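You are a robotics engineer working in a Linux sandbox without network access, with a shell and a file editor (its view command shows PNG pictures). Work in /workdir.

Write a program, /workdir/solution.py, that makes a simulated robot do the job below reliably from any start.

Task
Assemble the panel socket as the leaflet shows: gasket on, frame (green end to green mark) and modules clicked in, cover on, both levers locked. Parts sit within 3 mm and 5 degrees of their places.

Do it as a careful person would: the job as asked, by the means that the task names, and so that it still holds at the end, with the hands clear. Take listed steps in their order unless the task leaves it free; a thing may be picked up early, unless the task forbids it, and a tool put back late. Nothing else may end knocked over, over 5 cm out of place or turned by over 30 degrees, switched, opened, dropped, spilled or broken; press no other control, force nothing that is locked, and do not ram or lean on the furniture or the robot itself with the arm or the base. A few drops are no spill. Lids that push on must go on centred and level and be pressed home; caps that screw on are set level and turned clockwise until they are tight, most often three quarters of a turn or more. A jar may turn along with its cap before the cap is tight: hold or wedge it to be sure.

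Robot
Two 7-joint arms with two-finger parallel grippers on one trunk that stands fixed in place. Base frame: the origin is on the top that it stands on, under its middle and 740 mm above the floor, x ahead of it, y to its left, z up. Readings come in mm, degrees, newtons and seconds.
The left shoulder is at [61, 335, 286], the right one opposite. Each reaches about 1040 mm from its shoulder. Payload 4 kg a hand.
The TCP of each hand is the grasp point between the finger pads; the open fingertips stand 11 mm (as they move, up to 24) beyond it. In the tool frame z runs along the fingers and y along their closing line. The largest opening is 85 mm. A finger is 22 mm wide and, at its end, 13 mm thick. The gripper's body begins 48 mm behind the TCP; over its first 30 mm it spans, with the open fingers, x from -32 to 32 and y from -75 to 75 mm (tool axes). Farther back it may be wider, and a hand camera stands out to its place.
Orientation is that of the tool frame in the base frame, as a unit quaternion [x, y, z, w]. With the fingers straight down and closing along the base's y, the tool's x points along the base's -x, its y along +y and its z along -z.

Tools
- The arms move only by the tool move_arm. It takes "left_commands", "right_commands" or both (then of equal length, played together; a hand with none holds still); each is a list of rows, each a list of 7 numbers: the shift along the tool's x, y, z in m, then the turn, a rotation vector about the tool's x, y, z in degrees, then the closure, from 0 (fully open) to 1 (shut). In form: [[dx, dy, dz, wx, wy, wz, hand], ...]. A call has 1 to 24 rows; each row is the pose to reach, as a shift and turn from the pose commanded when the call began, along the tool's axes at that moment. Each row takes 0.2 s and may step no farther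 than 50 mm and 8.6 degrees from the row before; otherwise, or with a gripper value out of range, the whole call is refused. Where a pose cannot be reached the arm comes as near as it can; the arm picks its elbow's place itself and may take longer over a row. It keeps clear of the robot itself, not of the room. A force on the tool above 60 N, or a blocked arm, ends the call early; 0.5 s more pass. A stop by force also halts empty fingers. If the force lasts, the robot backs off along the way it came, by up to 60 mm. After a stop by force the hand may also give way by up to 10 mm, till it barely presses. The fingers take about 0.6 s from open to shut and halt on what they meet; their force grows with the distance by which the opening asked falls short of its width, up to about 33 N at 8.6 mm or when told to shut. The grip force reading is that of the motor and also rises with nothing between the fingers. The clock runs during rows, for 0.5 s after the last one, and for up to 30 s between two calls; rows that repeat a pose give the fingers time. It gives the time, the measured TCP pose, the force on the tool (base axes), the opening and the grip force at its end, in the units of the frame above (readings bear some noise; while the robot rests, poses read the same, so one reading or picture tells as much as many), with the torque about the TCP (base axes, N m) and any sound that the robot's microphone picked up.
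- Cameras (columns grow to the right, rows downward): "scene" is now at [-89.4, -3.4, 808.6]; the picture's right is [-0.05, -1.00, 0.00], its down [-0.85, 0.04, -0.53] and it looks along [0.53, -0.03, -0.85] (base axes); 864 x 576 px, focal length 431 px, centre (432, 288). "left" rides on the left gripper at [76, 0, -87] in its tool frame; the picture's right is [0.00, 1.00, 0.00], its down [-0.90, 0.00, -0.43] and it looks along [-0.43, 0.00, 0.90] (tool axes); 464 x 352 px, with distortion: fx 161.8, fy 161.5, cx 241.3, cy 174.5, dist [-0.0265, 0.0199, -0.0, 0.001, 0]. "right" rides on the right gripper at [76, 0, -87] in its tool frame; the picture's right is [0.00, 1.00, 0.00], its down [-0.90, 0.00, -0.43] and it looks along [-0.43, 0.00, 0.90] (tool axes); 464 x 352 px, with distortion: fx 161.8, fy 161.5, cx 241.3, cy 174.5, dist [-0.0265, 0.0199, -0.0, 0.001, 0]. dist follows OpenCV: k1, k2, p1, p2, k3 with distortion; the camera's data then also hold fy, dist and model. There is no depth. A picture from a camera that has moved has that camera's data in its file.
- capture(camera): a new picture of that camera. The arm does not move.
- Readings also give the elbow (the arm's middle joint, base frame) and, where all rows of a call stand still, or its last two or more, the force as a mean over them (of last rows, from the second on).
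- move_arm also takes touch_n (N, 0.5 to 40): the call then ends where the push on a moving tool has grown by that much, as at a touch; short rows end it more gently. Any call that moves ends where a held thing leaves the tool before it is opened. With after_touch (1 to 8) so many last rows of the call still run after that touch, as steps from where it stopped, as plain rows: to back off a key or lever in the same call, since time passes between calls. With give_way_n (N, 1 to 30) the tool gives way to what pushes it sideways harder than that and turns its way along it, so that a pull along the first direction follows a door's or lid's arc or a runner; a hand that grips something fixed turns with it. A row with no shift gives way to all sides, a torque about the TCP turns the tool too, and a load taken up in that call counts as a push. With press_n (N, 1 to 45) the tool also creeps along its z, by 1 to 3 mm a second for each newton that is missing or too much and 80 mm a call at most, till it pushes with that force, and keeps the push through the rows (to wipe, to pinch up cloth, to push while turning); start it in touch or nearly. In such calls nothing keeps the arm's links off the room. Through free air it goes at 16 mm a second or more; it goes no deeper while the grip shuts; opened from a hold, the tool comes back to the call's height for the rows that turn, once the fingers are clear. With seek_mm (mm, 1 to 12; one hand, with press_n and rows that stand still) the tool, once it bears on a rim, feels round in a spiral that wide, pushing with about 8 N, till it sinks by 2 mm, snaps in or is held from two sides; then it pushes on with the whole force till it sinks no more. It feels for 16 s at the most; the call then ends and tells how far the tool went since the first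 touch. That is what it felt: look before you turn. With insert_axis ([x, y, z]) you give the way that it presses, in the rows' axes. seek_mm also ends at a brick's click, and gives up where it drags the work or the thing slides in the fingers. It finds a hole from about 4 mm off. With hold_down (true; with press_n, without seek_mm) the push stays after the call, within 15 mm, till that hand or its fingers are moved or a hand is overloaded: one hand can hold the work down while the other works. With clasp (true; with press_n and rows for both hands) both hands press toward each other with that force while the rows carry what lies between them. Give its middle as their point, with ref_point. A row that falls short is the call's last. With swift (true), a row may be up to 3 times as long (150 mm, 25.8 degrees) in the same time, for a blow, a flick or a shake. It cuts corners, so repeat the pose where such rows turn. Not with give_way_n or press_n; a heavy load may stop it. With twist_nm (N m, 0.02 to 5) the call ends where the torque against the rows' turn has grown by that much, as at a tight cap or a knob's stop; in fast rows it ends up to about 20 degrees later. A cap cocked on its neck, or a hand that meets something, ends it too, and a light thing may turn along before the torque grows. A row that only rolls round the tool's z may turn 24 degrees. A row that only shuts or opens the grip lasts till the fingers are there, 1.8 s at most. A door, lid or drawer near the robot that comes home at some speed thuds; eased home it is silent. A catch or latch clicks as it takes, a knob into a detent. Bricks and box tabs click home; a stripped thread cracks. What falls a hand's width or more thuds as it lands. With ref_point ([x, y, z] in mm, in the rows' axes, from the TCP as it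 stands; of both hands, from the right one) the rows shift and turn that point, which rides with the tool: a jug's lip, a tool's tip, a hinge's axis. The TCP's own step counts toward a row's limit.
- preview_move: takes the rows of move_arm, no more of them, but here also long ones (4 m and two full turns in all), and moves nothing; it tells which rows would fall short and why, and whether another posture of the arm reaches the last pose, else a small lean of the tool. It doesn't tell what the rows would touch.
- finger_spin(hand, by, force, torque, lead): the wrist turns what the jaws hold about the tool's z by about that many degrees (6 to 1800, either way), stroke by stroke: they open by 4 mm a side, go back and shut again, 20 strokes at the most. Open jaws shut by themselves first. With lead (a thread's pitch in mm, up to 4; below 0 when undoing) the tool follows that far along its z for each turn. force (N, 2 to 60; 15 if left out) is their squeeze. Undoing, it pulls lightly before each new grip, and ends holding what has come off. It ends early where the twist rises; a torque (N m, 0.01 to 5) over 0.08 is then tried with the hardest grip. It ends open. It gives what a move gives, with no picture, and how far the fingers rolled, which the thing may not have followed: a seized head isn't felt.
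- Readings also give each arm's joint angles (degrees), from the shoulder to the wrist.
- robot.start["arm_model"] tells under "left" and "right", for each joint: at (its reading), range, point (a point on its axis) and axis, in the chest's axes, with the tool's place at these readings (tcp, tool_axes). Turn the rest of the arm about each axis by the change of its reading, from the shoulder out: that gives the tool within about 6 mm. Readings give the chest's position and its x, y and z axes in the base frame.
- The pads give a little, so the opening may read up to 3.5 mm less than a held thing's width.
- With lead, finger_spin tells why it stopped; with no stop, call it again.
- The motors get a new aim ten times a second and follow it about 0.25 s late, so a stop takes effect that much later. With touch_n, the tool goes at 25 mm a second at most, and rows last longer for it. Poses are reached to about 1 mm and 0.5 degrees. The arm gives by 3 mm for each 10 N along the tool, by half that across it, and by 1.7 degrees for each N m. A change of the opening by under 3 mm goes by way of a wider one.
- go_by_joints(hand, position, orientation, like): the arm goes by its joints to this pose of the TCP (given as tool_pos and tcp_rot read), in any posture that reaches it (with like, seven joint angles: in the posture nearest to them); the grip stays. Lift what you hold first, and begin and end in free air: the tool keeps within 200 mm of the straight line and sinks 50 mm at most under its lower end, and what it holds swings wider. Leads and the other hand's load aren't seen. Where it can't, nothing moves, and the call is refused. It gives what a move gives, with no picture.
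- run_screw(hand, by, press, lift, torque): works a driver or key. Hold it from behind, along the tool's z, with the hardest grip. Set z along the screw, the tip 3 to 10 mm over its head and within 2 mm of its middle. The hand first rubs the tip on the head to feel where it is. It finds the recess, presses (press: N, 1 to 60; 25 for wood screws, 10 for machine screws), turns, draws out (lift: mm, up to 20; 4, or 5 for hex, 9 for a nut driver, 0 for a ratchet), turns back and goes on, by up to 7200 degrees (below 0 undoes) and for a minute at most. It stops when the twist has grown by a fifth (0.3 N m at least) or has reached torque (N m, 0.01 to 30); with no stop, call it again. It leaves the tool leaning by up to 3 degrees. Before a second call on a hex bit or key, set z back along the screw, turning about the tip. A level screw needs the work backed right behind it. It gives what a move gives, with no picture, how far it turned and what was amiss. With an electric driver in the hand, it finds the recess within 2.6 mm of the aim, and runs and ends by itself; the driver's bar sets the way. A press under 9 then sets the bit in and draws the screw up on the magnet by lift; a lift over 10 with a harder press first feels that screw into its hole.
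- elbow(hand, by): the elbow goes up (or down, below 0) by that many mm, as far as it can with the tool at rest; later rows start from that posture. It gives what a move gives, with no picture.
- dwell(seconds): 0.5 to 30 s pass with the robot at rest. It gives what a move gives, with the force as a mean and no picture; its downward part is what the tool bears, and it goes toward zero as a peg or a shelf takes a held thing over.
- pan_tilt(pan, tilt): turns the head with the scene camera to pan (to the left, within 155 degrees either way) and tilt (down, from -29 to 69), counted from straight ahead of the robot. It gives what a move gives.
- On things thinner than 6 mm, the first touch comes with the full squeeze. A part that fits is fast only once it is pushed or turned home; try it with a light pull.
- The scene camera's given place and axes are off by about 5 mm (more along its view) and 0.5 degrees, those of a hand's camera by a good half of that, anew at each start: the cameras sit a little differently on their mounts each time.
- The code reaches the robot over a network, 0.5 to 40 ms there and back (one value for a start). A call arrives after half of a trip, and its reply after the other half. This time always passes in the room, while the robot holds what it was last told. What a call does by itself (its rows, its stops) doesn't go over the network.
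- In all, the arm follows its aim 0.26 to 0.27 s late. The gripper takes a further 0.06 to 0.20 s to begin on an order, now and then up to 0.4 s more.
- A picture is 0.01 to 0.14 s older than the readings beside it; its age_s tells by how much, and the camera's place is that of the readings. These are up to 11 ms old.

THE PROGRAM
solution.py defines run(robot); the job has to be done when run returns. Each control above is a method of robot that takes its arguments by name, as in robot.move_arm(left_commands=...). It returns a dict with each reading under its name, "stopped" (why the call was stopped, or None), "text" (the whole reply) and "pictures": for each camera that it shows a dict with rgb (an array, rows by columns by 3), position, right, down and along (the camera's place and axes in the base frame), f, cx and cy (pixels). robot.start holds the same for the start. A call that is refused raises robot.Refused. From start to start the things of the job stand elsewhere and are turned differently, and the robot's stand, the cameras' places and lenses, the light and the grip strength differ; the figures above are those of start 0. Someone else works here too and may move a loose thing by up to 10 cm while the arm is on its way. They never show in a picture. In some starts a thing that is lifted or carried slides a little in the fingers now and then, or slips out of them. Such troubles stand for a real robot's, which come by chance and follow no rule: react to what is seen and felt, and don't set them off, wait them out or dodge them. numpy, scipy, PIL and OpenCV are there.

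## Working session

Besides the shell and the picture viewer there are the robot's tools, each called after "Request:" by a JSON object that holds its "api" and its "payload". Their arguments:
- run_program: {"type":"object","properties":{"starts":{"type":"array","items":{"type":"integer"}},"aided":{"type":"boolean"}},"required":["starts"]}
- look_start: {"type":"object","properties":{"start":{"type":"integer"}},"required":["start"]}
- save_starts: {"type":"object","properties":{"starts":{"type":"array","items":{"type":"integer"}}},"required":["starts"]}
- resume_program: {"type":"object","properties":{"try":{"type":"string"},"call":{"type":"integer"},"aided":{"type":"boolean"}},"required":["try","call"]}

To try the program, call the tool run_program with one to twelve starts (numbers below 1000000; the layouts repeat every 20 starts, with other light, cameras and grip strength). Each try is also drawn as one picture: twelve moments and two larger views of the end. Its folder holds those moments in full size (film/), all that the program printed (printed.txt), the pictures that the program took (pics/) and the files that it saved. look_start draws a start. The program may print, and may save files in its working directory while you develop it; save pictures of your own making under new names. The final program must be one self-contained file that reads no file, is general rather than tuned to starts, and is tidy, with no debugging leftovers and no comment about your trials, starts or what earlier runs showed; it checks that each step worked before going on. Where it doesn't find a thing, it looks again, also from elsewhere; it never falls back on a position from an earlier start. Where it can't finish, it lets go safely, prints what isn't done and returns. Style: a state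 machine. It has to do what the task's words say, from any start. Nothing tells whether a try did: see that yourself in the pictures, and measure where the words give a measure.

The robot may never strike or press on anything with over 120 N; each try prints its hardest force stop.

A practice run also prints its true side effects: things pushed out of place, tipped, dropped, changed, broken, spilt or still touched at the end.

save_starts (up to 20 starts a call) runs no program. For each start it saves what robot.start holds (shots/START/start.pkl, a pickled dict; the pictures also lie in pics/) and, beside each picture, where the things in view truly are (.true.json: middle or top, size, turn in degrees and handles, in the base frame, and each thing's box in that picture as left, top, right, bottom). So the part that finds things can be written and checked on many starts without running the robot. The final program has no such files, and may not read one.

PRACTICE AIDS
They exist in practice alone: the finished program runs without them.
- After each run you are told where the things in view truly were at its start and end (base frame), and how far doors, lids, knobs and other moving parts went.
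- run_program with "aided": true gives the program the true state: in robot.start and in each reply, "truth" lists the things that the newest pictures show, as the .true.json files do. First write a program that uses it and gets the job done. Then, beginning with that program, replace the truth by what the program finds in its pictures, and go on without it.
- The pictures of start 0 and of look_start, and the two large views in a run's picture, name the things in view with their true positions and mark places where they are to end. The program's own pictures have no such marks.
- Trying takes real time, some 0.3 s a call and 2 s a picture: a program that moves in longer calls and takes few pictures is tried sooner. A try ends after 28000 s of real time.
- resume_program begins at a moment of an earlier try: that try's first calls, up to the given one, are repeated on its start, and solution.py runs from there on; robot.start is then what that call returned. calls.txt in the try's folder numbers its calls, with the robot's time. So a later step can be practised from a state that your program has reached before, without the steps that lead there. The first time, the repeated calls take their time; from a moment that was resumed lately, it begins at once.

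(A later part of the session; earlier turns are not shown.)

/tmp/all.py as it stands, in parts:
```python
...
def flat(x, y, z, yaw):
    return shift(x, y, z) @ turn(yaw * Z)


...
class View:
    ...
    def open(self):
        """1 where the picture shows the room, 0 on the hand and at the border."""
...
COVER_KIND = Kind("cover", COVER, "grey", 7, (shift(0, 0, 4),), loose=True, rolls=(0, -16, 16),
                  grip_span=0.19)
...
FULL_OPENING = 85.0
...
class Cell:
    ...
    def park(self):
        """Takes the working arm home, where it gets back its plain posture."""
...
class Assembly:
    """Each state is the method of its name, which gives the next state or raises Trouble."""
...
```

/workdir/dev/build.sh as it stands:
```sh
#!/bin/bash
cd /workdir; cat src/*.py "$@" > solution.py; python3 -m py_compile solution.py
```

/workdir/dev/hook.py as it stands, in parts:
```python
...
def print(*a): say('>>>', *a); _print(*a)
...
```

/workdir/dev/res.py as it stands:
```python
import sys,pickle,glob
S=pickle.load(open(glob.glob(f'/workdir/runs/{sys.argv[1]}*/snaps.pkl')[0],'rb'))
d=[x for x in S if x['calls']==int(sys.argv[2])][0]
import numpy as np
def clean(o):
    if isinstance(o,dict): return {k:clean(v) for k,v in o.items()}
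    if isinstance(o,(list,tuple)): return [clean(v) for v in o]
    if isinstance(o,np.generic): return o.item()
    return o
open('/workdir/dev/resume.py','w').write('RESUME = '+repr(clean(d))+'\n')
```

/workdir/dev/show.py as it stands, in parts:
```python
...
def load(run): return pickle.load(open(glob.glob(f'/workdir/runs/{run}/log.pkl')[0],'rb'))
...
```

View /tmp/w.png

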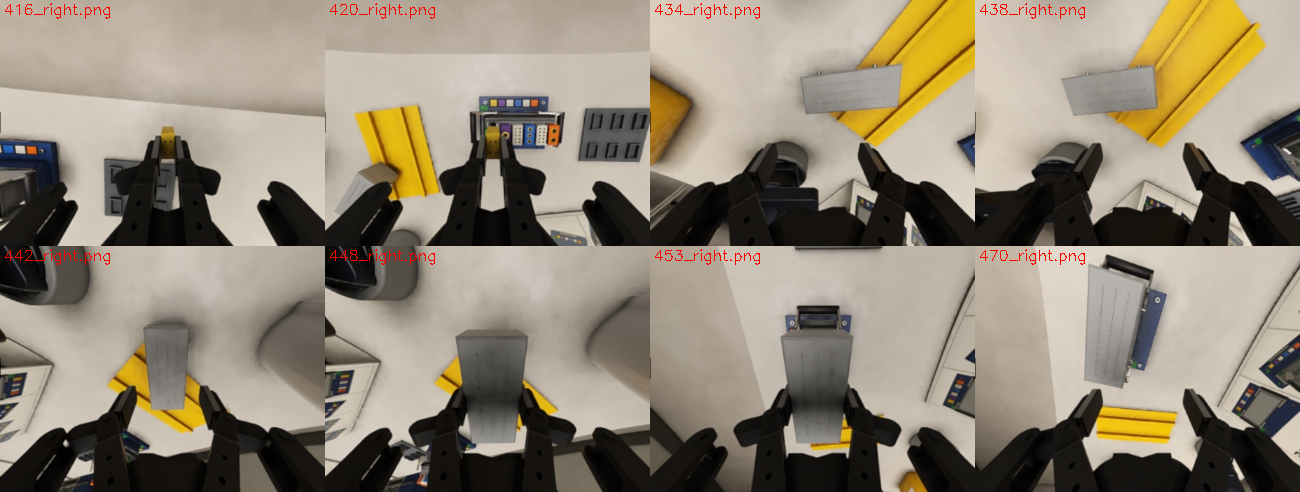

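```bash
cd /workdir; bash dev/build.sh dev/hook.py; ls runs/*_start*2/snaps.pkl
```

```text
runs/021_start2/snaps.pkl
runs/026_start32/snaps.pkl
runs/027_start52/snaps.pkl
runs/028_start42/snaps.pkl
runs/030_start62/snaps.pkl
runs/032_start72/snaps.pkl
runs/033_start72/snaps.pkl
runs/034_start82/snaps.pkl
runs/038_start72/snaps.pkl
runs/039_start92/snaps.pkl
```

Request:
{"api": "run_program", "payload": {"starts": [122], "aided": true}}

```text
start 122: the program ran to its end; ended at 672 s after 454 calls; force stops 0; side effects: none; picture: runs/044_start122/film.png
truly, at the start (base frame, mm): gasket middle [261.0, 237.0, 17.0], turned 143.0 degrees; socket cover middle [117.0, 159.0, 30.0], turned 7.0 degrees; module frame middle [401.0, 245.0, 11.0], turned -70.0 degrees; orange power module middle [650.0, 3.0, 17.0], turned -169.0 degrees; white signal module middle [400.0, -37.0, 17.0], turned -158.0 degrees; blue air module middle [484.0, -169.0, 17.0], turned 34.0 degrees; white signal module middle [372.0, 12.0, 17.0], turned -116.0 degrees; purple data module middle [579.0, 48.0, 17.0], turned -56.0 degrees; yellow brake module middle [733.0, -88.0, 17.0], turned -41.0 degrees; leaflet middle [272.0, -271.0, 133.0], turned 143.0 degrees; right locking lever middle [408.0, 87.0, 52.0], turned to 45.0 degrees (shut 0.0, open 45.0); left locking lever middle [511.0, -17.0, 52.0], turned to 45.0 degrees (shut 0.0, open 45.0); ribbed parts board middle [210.0, 169.0, 7.0], turned 143.0 degrees; module stand middle [605.0, -152.0, 6.0], turned 135.0 degrees
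truly, at the end (base frame, mm): gasket middle [460.0, 36.0, 65.0], turned 135.0 degrees; socket cover middle [460.0, 35.0, 88.0], turned 135.0 degrees; module frame middle [459.0, 36.0, 75.0], turned 135.0 degrees; orange power module middle [491.0, 4.0, 84.0], turned 135.0 degrees; white signal module middle [478.0, 17.0, 84.0], turned -45.0 degrees; blue air module middle [466.0, 29.0, 84.0], turned 135.0 degrees; white signal module middle [453.0, 42.0, 84.0], turned -45.0 degrees; purple data module middle [441.0, 54.0, 84.0], turned -45.0 degrees; yellow brake module middle [429.0, 67.0, 84.0], turned -45.0 degrees; connector hood middle [494.0, -719.0, 28.0], turned 140.0 degrees
truly, parts that move: right locking lever turns from 0 (shut) to 45 (open) degrees: 45 at the start, -0 to 45 on the way, -0 at the end; left locking lever turns from 0 (shut) to 45 (open) degrees: 45 at the start, -0 to 45 on the way, -0 at the end
The socket is assembled.
troubles 0 moves 0 cpu86 427 MB
```

```bash
cd /workdir; cat > dev/mkres.py <<'E'
import pickle,sys
S=[d for d in pickle.load(open(f'runs/{sys.argv[1]}/snaps.pkl','rb')) if d['left']==int(sys.argv[2])][0]
open('dev/res.py','w').write(f'''
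RESUME = {S!r}
_restore = restore
def restore(job, d):
    _restore(job, d)
    for a in job.cell.arms: a.aim, a.opening = a.pose, min(a.width, FULL_OPENING)
'''.replace('np.float64','float').replace('np.True_','True').replace('np.False_','False'))
E
python3 dev/mkres.py 044_start122 1; bash dev/build.sh dev/hook.py dev/res.py; sed -n 430,444p runs/042_start122/calls.txt | tr '\n' ';'
```

```text
430 657.1 s dwell;431 657.1 s capture;432 657.4 s preview_move;433 659.5 s move_arm;434 660.6 s dwell;435 660.6 s capture;436 662.4 s preview_move;437 664.6 s move_arm;438 665.6 s dwell;439 665.6 s capture;440 665.9 s preview_move;441 669.9 s move_arm;442 670.9 s dwell;443 671.0 s capture;444 702.0 s dwell;
```

Request:
{"api": "resume_program", "payload": {"try": "042_start122", "call": 442}}

```text
start 122: the program ran to its end; ended at 793 s after 68 calls; force stops 0; side effects: none; picture: runs/045_start122/film.png
truly, at the start (base frame, mm): gasket middle [261.0, 237.0, 17.0], turned 143.0 degrees; socket cover middle [117.0, 159.0, 30.0], turned 7.0 degrees; module frame middle [401.0, 245.0, 11.0], turned -70.0 degrees; orange power module middle [650.0, 3.0, 17.0], turned -169.0 degrees; white signal module middle [400.0, -37.0, 17.0], turned -158.0 degrees; blue air module middle [484.0, -169.0, 17.0], turned 34.0 degrees; white signal module middle [372.0, 12.0, 17.0], turned -116.0 degrees; purple data module middle [579.0, 48.0, 17.0], turned -56.0 degrees; yellow brake module middle [733.0, -88.0, 17.0], turned -41.0 degrees; leaflet middle [272.0, -271.0, 133.0], turned 143.0 degrees; right locking lever middle [408.0, 87.0, 52.0], turned to 45.0 degrees (shut 0.0, open 45.0); left locking lever middle [511.0, -17.0, 52.0], turned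 to 45.0 degrees (shut 0.0, open 45.0); ribbed parts board middle [210.0, 169.0, 7.0], turned 143.0 degrees; module stand middle [605.0, -152.0, 6.0], turned 135.0 degrees
truly, at the end (base frame, mm): gasket middle [459.0, 35.0, 65.0], turned 135.0 degrees; socket cover middle [459.0, 35.0, 88.0], turned 135.0 degrees; module frame middle [459.0, 36.0, 75.0], turned 135.0 degrees; orange power module middle [484.0, 11.0, 93.0], turned 135.0 degrees; white signal module middle [518.0, -90.0, 7.0], turned -55.0 degrees; blue air module middle [484.0, -169.0, 17.0], turned 34.0 degrees; white signal module middle [372.0, 12.0, 17.0], turned -116.0 degrees; purple data module middle [579.0, 48.0, 17.0], turned -56.0 degrees; yellow brake module middle [733.0, -88.0, 17.0], turned -41.0 degrees; connector hood middle [494.0, -719.0, 28.0], turned 140.0 degrees
truly, parts that move: right locking lever turns from 0 (shut) to 45 (open) degrees: 45 at the start, -0 to 45 on the way, -0 at the end; left locking lever turns from 0 (shut) to 45 (open) degrees: 45 at the start, -0 to 45 on the way, -0 at the end
The socket is assembled.
troubles 0 moves 0 cpu8 128 MB
```

```bash
cd /workdir; cat runs/045_start122/dev.txt | cut -c1-200 | head -20
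```

```text
[380 0s] CHOOSE cover cpu1
[388 683s]   look cover 0.86 [330. 155.  31.] tilt9  2
[390 692s]   plan right INSERT cost0.3 g0.0 p0.0 w52.0 open68.0 d25.0 lean9 slide[0. 0. 0.]
[392 693s]     fit grasp 0.86 [-0.2 -0.2  0. ] r[-0.   0.  -0.1]
[399 704s]     in hand [-0.   0.   0.2] r[ 0.1 -0.3  0. ] w52.0 sup0.91/0.91 
[404 714s]     in hand [0.  0.1 0.2] r[-0.   0.7 -0.1] w52.0 sup0.80/0.80 
[406 720s]     down to 0.5 [ 0.1  0.5 -0.6] [0.3 0.7]
[411 727s]     press 2.4 [0.3 0.1 0. ]
[412 728s]     press -0.4 [-2.5 -0.2  8.2]
[413 729s]   pressed CHECK False
[421 738s]     fit check 0.89 [0.2 0.5 0. ] r[-0.3  0.2 -0. ]
[421 738s]    check -> CHOOSE 
[421 738s] CHOOSE  cpu8
[426 752s]     arc 60.8 [-3.2  5.5 -3.5]
[432 760s]     lever reach 77.5 [ 62.7 -26.6 236.3] []
[432 760s]    lock -> CHOOSE 
[432 760s] CHOOSE  cpu8
[437 775s]     arc 60.7 [ 1.7 -4.5 -5.3]
[443 782s]     lever reach 77.75 [ 48.1  26.6 236.2] []
[443 782s]    lock -> CHOOSE 
```

```bash
cd /workdir; cat > dev/tight.py <<'E'

SPOTS = [(52, 209, 13), (60, 130, -15), (150, 290, 100), (10, 215, 0), (70, 215, -20), (52, 209, 13)]
_standings, _fitting, _approach, _set_down = standings, fitting_plans, Assembly.approach, Assembly.set_down
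def standings(part, cell, socket):
    if part.kind is COVER_KIND and SPOTS: x, y, a = SPOTS[0]; return [(0, flat(x, y, 0, a + h)) for h in (0, 180)]
    return _standings(part, cell, socket)
def fitting_plans(part, step, cell): return [] if part.kind is COVER_KIND and SPOTS else _fitting(part, step, cell)
def approach(self):
    try: return _approach(self)
    except Trouble:
        if SPOTS and self.part.kind is COVER_KIND: print('skip', SPOTS.pop(0))
        raise
def set_down(self):
    r = _set_down(self)
    if self.part.kind is COVER_KIND and SPOTS: print('put', SPOTS.pop(0)); self.moves = 0; self.cell.tried.clear(); self.cell.park()
    return r
Assembly.approach, Assembly.set_down = approach, set_down
E
bash dev/build.sh dev/hook.py dev/tight.py
```

```text
(no output)
```

Request:
{"api": "run_program", "payload": {"starts": [122], "aided": true}}

```text
start 122: the program ran to its end; ended at 1078 s after 652 calls; force stops 0; side effects: none; picture: runs/046_start122/film.png
truly, at the start (base frame, mm): gasket middle [261.0, 237.0, 17.0], turned 143.0 degrees; socket cover middle [117.0, 159.0, 30.0], turned 7.0 degrees; module frame middle [401.0, 245.0, 11.0], turned -70.0 degrees; orange power module middle [650.0, 3.0, 17.0], turned -169.0 degrees; white signal module middle [400.0, -37.0, 17.0], turned -158.0 degrees; blue air module middle [484.0, -169.0, 17.0], turned 34.0 degrees; white signal module middle [372.0, 12.0, 17.0], turned -116.0 degrees; purple data module middle [579.0, 48.0, 17.0], turned -56.0 degrees; yellow brake module middle [733.0, -88.0, 17.0], turned -41.0 degrees; leaflet middle [272.0, -271.0, 133.0], turned 143.0 degrees; right locking lever middle [408.0, 87.0, 52.0], turned to 45.0 degrees (shut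 0.0, open 45.0); left locking lever middle [511.0, -17.0, 52.0], turned to 45.0 degrees (shut 0.0, open 45.0); ribbed parts board middle [210.0, 169.0, 7.0], turned 143.0 degrees; module stand middle [605.0, -152.0, 6.0], turned 135.0 degrees
truly, at the end (base frame, mm): gasket middle [460.0, 36.0, 65.0], turned 135.0 degrees; socket cover middle [459.0, 35.0, 88.0], turned 135.0 degrees; module frame middle [459.0, 36.0, 75.0], turned 135.0 degrees; orange power module middle [491.0, 4.0, 84.0], turned 135.0 degrees; white signal module middle [478.0, 17.0, 84.0], turned -45.0 degrees; blue air module middle [466.0, 29.0, 84.0], turned -45.0 degrees; white signal module middle [453.0, 42.0, 84.0], turned -45.0 degrees; purple data module middle [441.0, 54.0, 84.0], turned -45.0 degrees; yellow brake module middle [429.0, 66.0, 84.0], turned -45.0 degrees; connector hood middle [494.0, -719.0, 28.0], turned 140.0 degrees
truly, parts that move: right locking lever turns from 0 (shut) to 45 (open) degrees: 45 at the start, -0 to 45 on the way, -0 at the end; left locking lever turns from 0 (shut) to 45 (open) degrees: 45 at the start, -0 to 45 on the way, -0 at the end
put (52, 209, 13)
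put (60, 130, -15)
put (150, 290, 100)
skip (10, 215, 0)
approach: there is no way to take the cover
put (70, 215, -20)
put (52, 209, 13)
The socket is assembled.
troubles 1 moves 0 cpu124 398 MB
```

```bash
cd /workdir; awk '/CHOOSE cover/{f=1} f' runs/046_start122/dev.txt | cut -c1-260 | head -90
```

```text
[388 560s] CHOOSE cover cpu69
[397 570s]   look cover 0.88 [330. 155.  31.] tilt9 err[-0.3  0.2  0.7] tilt9 2
[400 580s]     elbow right 31 [-47.  -9.  25.] [ 0.4 -0.5  0.5] [ 74.  46. -28.  86.  29.  63.  76.] 
[400 580s]   plan right SET_DOWN cost0.6 g0.2 p0.0 w52.0 open68.0 d10.0 lean9 slide[0. 0. 0.]
[402 580s]     fit grasp 0.81 [-0.2 -0.1  0. ] r[ 0. -0.  0.]
[408 589s]     in hand [0.1 0.  0.4] r[-0.1 -0.6  0.2] w52.0 sup0.91/0.91 err[-0.6 -0.2  0.7] tilt9
[413 596s]     in hand [-0.  -0.   0.1] r[-0.  -0.1  0.1] w52.0 sup0.89/0.89 err[-0.3  0.1  0.2] tilt0
[415 599s]     move_arm  the force on the tool changed by as much as was asked; the c
[417 601s]    set_down -> LOOK 
[417 601s] >>> put (52, 209, 13)
[426 628s]     elbow right 55 [-96.  -3.  56.] [0.6 0.  0.3] [ 71.  41. -24.  91.  19.  52.  79.] 
[432 634s]   look cover 0.79 [410. 164.  21.] tilt0 err[-0.5  0.1 -0.5] tilt0 2
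[435 643s]   plan right SET_DOWN cost1.4 g0.2 p0.8 w52.0 open68.0 d10.0 lean0 slide[0. 0. 0.]
[437 644s]     fit grasp 0.88 [ 0.3 -0.2  0. ] r[ 0.   0.  -0.1]
[442 652s]     in hand [ 0.5  0.  -0.3] r[-0.  -0.7  0. ] w52.2 sup0.94/0.94 err[ 0.7 -0.4  0.2] tilt0
[447 662s]     in hand [ 0.   0.  -0.1] r[-0.  -0.1 -0. ] w52.2 sup0.91/0.91 err[-0.7  0.   0.1] tilt1
[449 664s]     move_arm  the force on the tool changed by as much as was asked; the c
[451 667s]    set_down -> LOOK 
[451 667s] >>> put (60, 130, -15)
[459 693s]     elbow right 55 [-78.  -6.  50.] [ 0.1  0.  -0.1] [ 67.  42. -29.  90.  23.  54.  77.] 
[466 699s]   look cover 0.82 [348. 214.  28.] tilt7 err[ 0.1 -0.2 -0.3] tilt7 2
[469 710s]   plan right SET_DOWN cost1.6 g1.5 p0.0 w52.0 open68.0 d15.0 lean23 slide[0. 0. 0.]
[471 712s]     fit grasp 0.93 [ 0.2 -0.   0. ] r[-0.  -0.   0.1]
[477 721s]     in hand [0.3 0.1 0.2] r[-0.   0.   0.1] w52.0 sup0.98/0.98 err[-0.9  0.9  0.3] tilt7
[481 729s]     in hand [-0.3 -0.   0. ] r[-0.  -0.3  0.1] w52.0 sup0.92/0.92 err[-0.5  1.1  0.5] tilt1
[483 732s]     move_arm  the force on the tool changed by as much as was asked; the c
[485 736s]    set_down -> LOOK 
[485 736s] >>> put (150, 290, 100)
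[494 763s]     elbow right 40 [-52.   6.  33.] [ 0.2 -0.1  0.3] [ 64.  55. -28.  61.  24.  69.  30.] 
[501 772s]   look cover 0.83 [398.  39.  24.] tilt3 err[-0.5 -0.1  0.9] tilt3 2
[501 772s] >>> skip (10, 215, 0)
[501 772s] >>> approach: there is no way to take the cover
[507 805s]    recover -> CHOOSE 
[507 805s] CHOOSE cover cpu108
[511 816s]     elbow right 43 [-59.   5.  36.] [-0.2  0.3  0.4] [ 64.  56. -29.  61.  25.  69.  29.] 
[518 825s]   look cover 0.82 [398.  39.  23.] tilt3 err[-0.2  0.3  0.3] tilt3 2
[521 836s]   plan right SET_DOWN cost1.8 g1.5 p0.0 w52.0 open68.0 d15.0 lean28 slide[0. 0. 0.]
[523 837s]     fit grasp 0.82 [-0.1 -0.   0. ] r[ 0.  0. -0.]
[528 845s]     in hand [-0.8  0.1  0.3] r[-0.1 -0.9  0.1] w52.0 sup0.95/0.95 err[-0.5  0.4  0.8] tilt4
[531 853s]     elbow right 74 [-98.  33.  66.] [-0.2  0.4 -0.4] [ 54.  50. -24.  91. -19.  43. 104.] 
[533 854s]     in hand [-0.   0.   0.2] r[-0.  -0.1  0. ] w52.0 sup0.93/0.93 err[-0.2  0.3 -0.1] tilt1
[535 857s]     move_arm  the force on the tool changed by as much as was asked; the c
[537 860s]    set_down -> LOOK 
[537 860s] >>> put (70, 215, -20)
[553 891s]   look cover 0.65 [402. 147.  25.] tilt0 err[-0.1  0.5  1.5] tilt2 2
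[556 902s]     elbow right 44 [ 70. -35.  45.] [0.2 0.  0.4] [ -82.  -34. -149.   63.  -16.   86.  -92.] 
[557 904s]   plan right SET_DOWN cost1.3 g0.8 p0.0 w52.0 open68.0 d22.0 lean0 slide[0. 0. 0.]
[559 906s]     fit grasp 0.70 [ 0.2  0.  -0. ] r[ 0.   0.  -0.2]
[566 916s]     in hand [0.6 0.  0.1] r[-0.1 -0.4 -0. ] w51.6 sup0.84/0.85 err[ 0.4 -0.2  2. ] tilt2
[572 929s]     in hand [-0.2  0.   0. ] r[ 0.  -0.2  0.1] w51.6 sup0.87/0.87 err[-0.5 -0.5  2. ] tilt3
[574 933s]     move_arm  the force on the tool changed by as much as was asked; the c
[576 936s]    set_down -> LOOK 
[576 936s] >>> put (52, 209, 13)
[580 948s]     elbow right 43 [51. 73. 37.] [-0.1 -0.1 -0.1] [-103.   20.  -57.   78.   17.   91.   73.] 
[586 965s]     elbow right 53 [-85.  -8.  49.] [0.2 0.2 0.3] [ 69.  41. -27.  91.  22.  53.  76.] 
[592 971s]   look cover 0.80 [413. 165.  21.] tilt0 err[-0.1 -0.  -0.5] tilt0 2
[595 979s]   plan right INSERT cost0.8 g0.5 p0.0 w52.0 open68.0 d29.0 lean0 slide[0. 0. 0.]
[597 980s]     fit grasp 0.90 [ 0.3 -0.1  0. ] r[0. 0. 0.]
[602 989s]     in hand [ 0.1 -0.  -0.1] r[-0.  -0.4 -0. ] w52.0 sup0.93/0.93 err[0.3 0.1 0.6] tilt0
[607 998s]     in hand [-0. -0. -0.] r[ 0.1 -0.2  0. ] w52.0 sup0.86/0.86 err[-0.1  0.5  0.6] tilt1
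[609 1003s]     down to 0.8 [-0.2  0.3  0.3] [-0.   0.7]
[610 1005s]     down to 0.7 [-0.6  0.2  2. ] [-0.1  0.6]
[615 1012s]     press 1.0 [-0.1  0.1 -0.4]
[616 1014s]     press -0.1 [-2.  -2.1  8.1]
[617 1015s]   pressed CHECK False
[625 1023s]     fit check 0.85 [0.1 0.  0.1] r[-0.5 -0.1 -0. ]
[625 1023s]    check -> CHOOSE err[ 0.7  0.7 -0.5] tilt0
[625 1023s] CHOOSE  cpu123
[630 1037s]     arc 60.7 [-5.   2.1 -3.4]
[636 1045s]     lever reach 77.5 [ 62.2 -27.8 236.9] [-0.0, 45.0]
[636 1045s]    lock -> CHOOSE 
[636 1045s] CHOOSE  cpu123
[641 1059s]     arc 61.0 [ 4.  -3.9 -5.9]
[647 1066s]     lever reach 77.5 [ 48.9  27.2 236.5] [-0.0, -0.0]
[647 1066s]    lock -> CHOOSE 
[647 1066s] CHOOSE  cpu123
[652 1078s] >>> The socket is assembled.
[652 1078s] >>> troubles 1 moves 0 cpu124 398 MB
```

```bash
cd /workdir; bash dev/build.sh; rm -rf dev/src_v11; cp -r src dev/src_v11; cmp solution.py runs/043_start122/solution.py && echo same-as-043; grep -c "Dev\.\|pickle" solution.py
```

```text
same-as-043
0
```

Request:
{"api": "run_program", "payload": {"starts": [140,141,142,143,144,145,146,147]}}

```text
start 140: the program ran to its end; ended at 683 s after 453 calls; force stops 0; side effects: none; picture: runs/047_start140/film.png
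truly, at the start (base frame, mm): gasket middle [708.0, 126.0, 17.0], turned 70.0 degrees; socket cover middle [589.0, 178.0, 31.0], turned 150.0 degrees; module frame middle [412.0, 131.0, 11.0], turned 118.0 degrees; orange power module middle [319.0, -18.0, 17.0], turned -146.0 degrees; white signal module middle [375.0, -233.0, 17.0], turned -140.0 degrees; blue air module middle [247.0, 36.0, 17.0], turned -89.0 degrees; white signal module middle [504.0, 56.0, 17.0], turned 135.0 degrees; purple data module middle [440.0, -167.0, 17.0], turned -130.0 degrees; yellow brake module middle [157.0, -214.0, 17.0], turned -170.0 degrees; left locking lever middle [408.0, -87.0, 52.0], turned to 45.0 degrees (shut 0.0, open 45.0); leaflet middle [224.0, 242.0, 133.0], turned 47.0 degrees; right locking lever middle [511.0, 16.0, 52.0], turned to 45.0 degrees (shut 0.0, open 45.0); module stand middle [272.0, -180.0, 6.0], turned 45.0 degrees; ribbed parts board middle [628.0, 155.0, 7.0], turned 70.0 degrees
truly, at the end (base frame, mm): gasket middle [460.0, -35.0, 65.0], turned 45.0 degrees; socket cover middle [460.0, -35.0, 88.0], turned 45.0 degrees
truly, parts that move: left locking lever turns from 0 (shut) to 45 (open) degrees: 45 at the start, -0 to 45 on the way, -0 at the end; right locking lever turns from 0 (shut) to 45 (open) degrees: 45 at the start, -0 to 45 on the way, -0 at the end
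The socket is assembled.

start 141: the program ran to its end; ended at 676 s after 476 calls; force stops 0; side effects: none; picture: runs/047_start141/film.png
truly, at the start (base frame, mm): gasket middle [711.0, 214.0, 17.0], turned 45.0 degrees; socket cover middle [590.0, 334.0, 35.0], turned 45.0 degrees; module frame middle [651.0, 275.0, 25.0], turned 45.0 degrees; orange power module middle [279.0, 73.0, 17.0], turned -141.0 degrees; white signal module middle [524.0, 143.0, 17.0], turned -31.0 degrees; blue air module middle [222.0, -27.0, 17.0], turned 8.0 degrees; white signal module middle [405.0, 162.0, 17.0], turned 147.0 degrees; purple data module middle [179.0, 30.0, 17.0], turned 155.0 degrees; yellow brake module middle [694.0, 89.0, 17.0], turned -8.0 degrees; left locking lever middle [478.0, -17.0, 52.0], turned to 45.0 degrees (shut 0.0, open 45.0); leaflet middle [335.0, 354.0, 133.0], turned 51.0 degrees; module stand middle [343.0, -110.0, 6.0], turned 45.0 degrees; right locking lever middle [582.0, 87.0, 52.0], turned to 45.0 degrees (shut 0.0, open 45.0); ribbed parts board middle [650.0, 274.0, 7.0], turned 45.0 degrees
truly, at the end (base frame, mm): gasket middle [531.0, 36.0, 65.0], turned 45.0 degrees; socket cover middle [530.0, 35.0, 88.0], turned 45.0 degrees
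truly, parts that move: left locking lever turns from 0 (shut) to 45 (open) degrees: 45 at the start, -0 to 45 on the way, 0 at the end; right locking lever turns from 0 (shut) to 45 (open) degrees: 45 at the start, -0 to 45 on the way, -0 at the end
The socket is assembled.

start 142: the program ran to its end; ended at 657 s after 456 calls; force stops 0; side effects: none; picture: runs/047_start142/film.png
truly, at the start (base frame, mm): gasket middle [261.0, 237.0, 17.0], turned 143.0 degrees; socket cover middle [117.0, 159.0, 30.0], turned 7.0 degrees; module frame middle [401.0, 245.0, 11.0], turned -70.0 degrees; orange power module middle [650.0, 3.0, 17.0], turned -169.0 degrees; white signal module middle [400.0, -37.0, 17.0], turned -158.0 degrees; blue air module middle [484.0, -169.0, 17.0], turned 34.0 degrees; white signal module middle [372.0, 12.0, 17.0], turned -116.0 degrees; purple data module middle [579.0, 48.0, 17.0], turned -56.0 degrees; yellow brake module middle [733.0, -88.0, 17.0], turned -41.0 degrees; right locking lever middle [408.0, 87.0, 52.0], turned to 45.0 degrees (shut 0.0, open 45.0); leaflet middle [272.0, -271.0, 133.0], turned 143.0 degrees; left locking lever middle [511.0, -16.0, 52.0], turned to 45.0 degrees (shut 0.0, open 45.0); ribbed parts board middle [210.0, 169.0, 7.0], turned 143.0 degrees; module stand middle [605.0, -152.0, 6.0], turned 135.0 degrees
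truly, at the end (base frame, mm): gasket middle [459.0, 35.0, 65.0], turned 135.0 degrees; socket cover middle [460.0, 35.0, 88.0], turned 135.0 degrees; module frame middle [459.0, 36.0, 75.0], turned 135.0 degrees; orange power module middle [491.0, 4.0, 84.0], turned 136.0 degrees; white signal module middle [478.0, 17.0, 84.0], turned -45.0 degrees; blue air module middle [466.0, 29.0, 84.0], turned -45.0 degrees; white signal module middle [453.0, 42.0, 84.0], turned -45.0 degrees; purple data module middle [441.0, 54.0, 84.0], turned -45.0 degrees; yellow brake module middle [429.0, 66.0, 84.0], turned -45.0 degrees; connector hood middle [494.0, -719.0, 28.0], turned 140.0 degrees
truly, parts that move: right locking lever turns from 0 (shut) to 45 (open) degrees: 45 at the start, -0 to 45 on the way, 0 at the end; left locking lever turns from 0 (shut) to 45 (open) degrees: 45 at the start, -0 to 45 on the way, 0 at the end
The socket is assembled.

start 143: the program ran to its end; ended at 791 s after 548 calls; force stops 0; side effects: none; picture: runs/047_start143/film.png
truly, at the start (base frame, mm): gasket middle [340.0, 247.0, 17.0], turned 119.0 degrees; socket cover middle [128.0, 241.0, 23.0], turned 22.0 degrees; module frame middle [419.0, -64.0, 18.0], turned 89.0 degrees; orange power module middle [473.0, -132.0, 17.0], turned 114.0 degrees; white signal module middle [566.0, -1.0, 7.0], turned 118.0 degrees; blue air module middle [575.0, 65.0, 17.0], turned -129.0 degrees; white signal module middle [538.0, 93.0, 17.0], turned -29.0 degrees; purple data module middle [453.0, -188.0, 17.0], turned -120.0 degrees; yellow brake module middle [522.0, -239.0, 17.0], turned -154.0 degrees; leaflet middle [259.0, -216.0, 133.0],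 turned 144.0 degrees; right locking lever middle [408.0, 87.0, 52.0], turned to 45.0 degrees (shut 0.0, open 45.0); left locking lever middle [511.0, -16.0, 52.0], turned to 45.0 degrees (shut 0.0, open 45.0); ribbed parts board middle [266.0, 205.0, 7.0], turned 119.0 degrees; module stand middle [605.0, -152.0, 6.0], turned 135.0 degrees
truly, at the end (base frame, mm): gasket middle [460.0, 36.0, 65.0], turned 135.0 degrees; socket cover middle [460.0, 35.0, 88.0], turned 135.0 degrees; module frame middle [459.0, 36.0, 75.0], turned 135.0 degrees; orange power module middle [491.0, 4.0, 84.0], turned 134.0 degrees; white signal module middle [453.0, 42.0, 84.0], turned -45.0 degrees; white signal module middle [478.0, 17.0, 84.0], turned -45.0 degrees; purple data module middle [441.0, 54.0, 84.0], turned -45.0 degrees; connector hood middle [494.0, -719.0, 28.0], turned 140.0 degrees
truly, parts that move: right locking lever turns from 0 (shut) to 45 (open) degrees: 45 at the start, -0 to 45 on the way, -0 at the end; left locking lever turns from 0 (shut) to 45 (open) degrees: 45 at the start, -0 to 45 on the way, -0 at the end
The socket is assembled.

start 144: the program ran to its end; ended at 849 s after 577 calls; force stops 0; side effects: none; picture: runs/047_start144/film.png
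truly, at the start (base frame, mm): gasket middle [214.0, 196.0, 17.0], turned 139.0 degrees; socket cover middle [70.0, 162.0, 24.0], turned 62.0 degrees; module frame middle [331.0, 259.0, 11.0], turned -45.0 degrees; orange power module middle [449.0, 80.0, 17.0], turned 44.0 degrees; white signal module middle [375.0, -66.0, 17.0], turned -51.0 degrees; blue air module middle [321.0, -95.0, 17.0], turned 65.0 degrees; white signal module middle [640.0, -72.0, 17.0], turned -20.0 degrees; purple data module middle [422.0, -96.0, 17.0], turned 43.0 degrees; yellow brake module middle [518.0, -276.0, 17.0], turned 143.0 degrees; leaflet middle [269.0, -262.0, 133.0], turned 128.0 degrees; left locking lever middle [441.0, -17.0, 52.0], turned to 45.0 degrees (shut 0.0, open 45.0); module stand middle [534.0, -152.0, 6.0], turned 135.0 degrees; right locking lever middle [337.0, 87.0, 52.0], turned to 45.0 degrees (shut 0.0, open 45.0)
truly, at the end (base frame, mm): socket cover middle [388.0, 35.0, 88.0], turned 135.0 degrees; yellow brake module middle [358.0, 67.0, 84.0], turned 135.0 degrees; connector hood middle [424.0, -719.0, 28.0], turned 140.0 degrees; bench bin middle [467.0, -693.0, 43.0], turned 135.0 degrees; connector hood middle [497.0, -654.0, 28.0], turned 130.0 degrees
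truly, parts that move: left locking lever turns from 0 (shut) to 45 (open) degrees: 45 at the start, -0 to 45 on the way, -0 at the end; right locking lever turns from 0 (shut) to 45 (open) degrees: 45 at the start, -0 to 45 on the way, -0 at the end
check: the gasket doesn't sit in its place
check: the gasket doesn't sit in its place
grasp: the frame isn't under the hand
The socket is assembled.

start 145: the program ran to its end; ended at 773 s after 521 calls; force stops 0; side effects: none; picture: runs/047_start145/film.png
truly, at the start (base frame, mm): gasket middle [374.0, 171.0, 17.0], turned 134.0 degrees; socket cover middle [259.0, 146.0, 31.0], turned 113.0 degrees; module frame middle [366.0, -103.0, 11.0], turned -99.0 degrees; orange power module middle [595.0, -151.0, 17.0], turned -172.0 degrees; white signal module middle [632.0, -118.0, 17.0], turned 179.0 degrees; blue air module middle [535.0, -207.0, 17.0], turned 105.0 degrees; white signal module middle [575.0, -315.0, 17.0], turned -117.0 degrees; purple data module middle [666.0, -17.0, 17.0], turned -103.0 degrees; yellow brake module middle [480.0, -298.0, 17.0], turned 166.0 degrees; leaflet middle [321.0, -328.0, 133.0], turned 133.0 degrees; right locking lever middle [478.0, 16.0, 52.0], turned to 45.0 degrees (shut 0.0, open 45.0); left locking lever middle [582.0, -87.0, 52.0], turned to 45.0 degrees (shut 0.0, open 45.0); ribbed parts board middle [313.0, 112.0, 7.0], turned 134.0 degrees; module stand middle [675.0, -223.0, 6.0], turned 135.0 degrees
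truly, at the end (base frame, mm): gasket middle [530.0, -35.0, 65.0], turned -45.0 degrees; socket cover middle [531.0, -36.0, 88.0], turned -45.0 degrees; module frame middle [529.0, -34.0, 75.0], turned 135.0 degrees; orange power module middle [561.0, -66.0, 84.0], turned -45.0 degrees; white signal module middle [524.0, -29.0, 84.0], turned -45.0 degrees; blue air module middle [537.0, -42.0, 84.0], turned 135.0 degrees; white signal module middle [549.0, -54.0, 84.0], turned 136.0 degrees; purple data module middle [512.0, -17.0, 84.0], turned 134.0 degrees; yellow brake module middle [499.0, -4.0, 84.0], turned -45.0 degrees
truly, parts that move: right locking lever turns from 0 (shut) to 45 (open) degrees: 45 at the start, -0 to 45 on the way, -0 at the end; left locking lever turns from 0 (shut) to 45 (open) degrees: 45 at the start, -0 to 45 on the way, -0 at the end
The socket is assembled.

start 146: the program ran to its end; ended at 666 s after 445 calls; force stops 0; side effects: none; picture: runs/047_start146/film.png
truly, at the start (base frame, mm): gasket middle [326.0, 190.0, 17.0], turned 129.0 degrees; socket cover middle [241.0, 35.0, 31.0], turned -85.0 degrees; module frame middle [351.0, -54.0, 11.0], turned -50.0 degrees; orange power module middle [698.0, -237.0, 17.0], turned -146.0 degrees; white signal module middle [629.0, -27.0, 17.0], turned 70.0 degrees; blue air module middle [486.0, 128.0, 17.0], turned -173.0 degrees; white signal module middle [602.0, -288.0, 17.0], turned -102.0 degrees; purple data module middle [562.0, 86.0, 17.0], turned 180.0 degrees; yellow brake module middle [463.0, -94.0, 17.0], turned 83.0 degrees; right locking lever middle [408.0, 87.0, 52.0], turned to 45.0 degrees (shut 0.0, open 45.0);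 leaflet middle [269.0, -264.0, 133.0], turned 135.0 degrees; left locking lever middle [511.0, -17.0, 52.0], turned to 45.0 degrees (shut 0.0, open 45.0); ribbed parts board middle [261.0, 136.0, 7.0], turned 129.0 degrees; module stand middle [605.0, -152.0, 6.0], turned 135.0 degrees
truly, at the end (base frame, mm): gasket middle [460.0, 36.0, 65.0], turned 135.0 degrees; socket cover middle [460.0, 35.0, 88.0], turned -45.0 degrees; module frame middle [459.0, 36.0, 75.0], turned 135.0 degrees; orange power module middle [491.0, 4.0, 84.0], turned -45.0 degrees; blue air module middle [466.0, 29.0, 84.0], turned -45.0 degrees; white signal module middle [478.0, 17.0, 84.0], turned -45.0 degrees; purple data module middle [441.0, 54.0, 84.0], turned 135.0 degrees; yellow brake module middle [429.0, 67.0, 84.0], turned 135.0 degrees; connector hood middle [494.0, -719.0, 28.0], turned 140.0 degrees
truly, parts that move: right locking lever turns from 0 (shut) to 45 (open) degrees: 45 at the start, -0 to 45 on the way, -0 at the end; left locking lever turns from 0 (shut) to 45 (open) degrees: 45 at the start, -0 to 45 on the way, -0 at the end
The socket is assembled.

start 147: the program ran to its end; ended at 677 s after 454 calls; force stops 0; side effects: none; picture: runs/047_start147/film.png
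truly, at the start (base frame, mm): gasket middle [423.0, 155.0, 17.0], turned 121.0 degrees; socket cover middle [411.0, -62.0, 28.0], turned -110.0 degrees; module frame middle [355.0, 135.0, 25.0], turned -71.0 degrees; orange power module middle [770.0, -336.0, 17.0], turned 96.0 degrees; white signal module middle [591.0, 14.0, 17.0], turned 59.0 degrees; blue air module middle [629.0, -170.0, 23.0], turned -125.0 degrees; white signal module middle [479.0, -150.0, 17.0], turned -98.0 degrees; purple data module middle [367.0, -185.0, 17.0], turned -78.0 degrees; yellow brake module middle [551.0, -270.0, 17.0], turned 47.0 degrees; right locking lever middle [478.0, 16.0, 52.0], turned to 45.0 degrees (shut 0.0, open 45.0); ribbed parts board middle [351.0, 111.0, 7.0], turned 121.0 degrees; leaflet middle [274.0, -294.0, 133.0], turned 133.0 degrees; left locking lever middle [582.0, -87.0, 52.0], turned to 45.0 degrees (shut 0.0, open 45.0); module stand middle [646.0, -197.0, 6.0], turned 129.0 degrees
truly, at the end (base frame, mm): gasket middle [531.0, -36.0, 65.0], turned -45.0 degrees; socket cover middle [530.0, -35.0, 88.0], turned 135.0 degrees; module frame middle [529.0, -34.0, 75.0], turned 135.0 degrees; orange power module middle [561.0, -66.0, 84.0], turned 135.0 degrees; white signal module middle [524.0, -29.0, 84.0], turned -45.0 degrees; blue air module middle [537.0, -42.0, 84.0], turned 135.0 degrees; white signal module middle [549.0, -54.0, 84.0], turned -45.0 degrees; purple data module middle [512.0, -17.0, 84.0], turned -45.0 degrees; yellow brake module middle [499.0, -4.0, 84.0], turned 135.0 degrees
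truly, parts that move: right locking lever turns from 0 (shut) to 45 (open) degrees: 45 at the start, -0 to 45 on the way, -0 at the end; left locking lever turns from 0 (shut) to 45 (open) degrees: 45 at the start, -0 to 45 on the way, -0 at the end
The socket is assembled.
```

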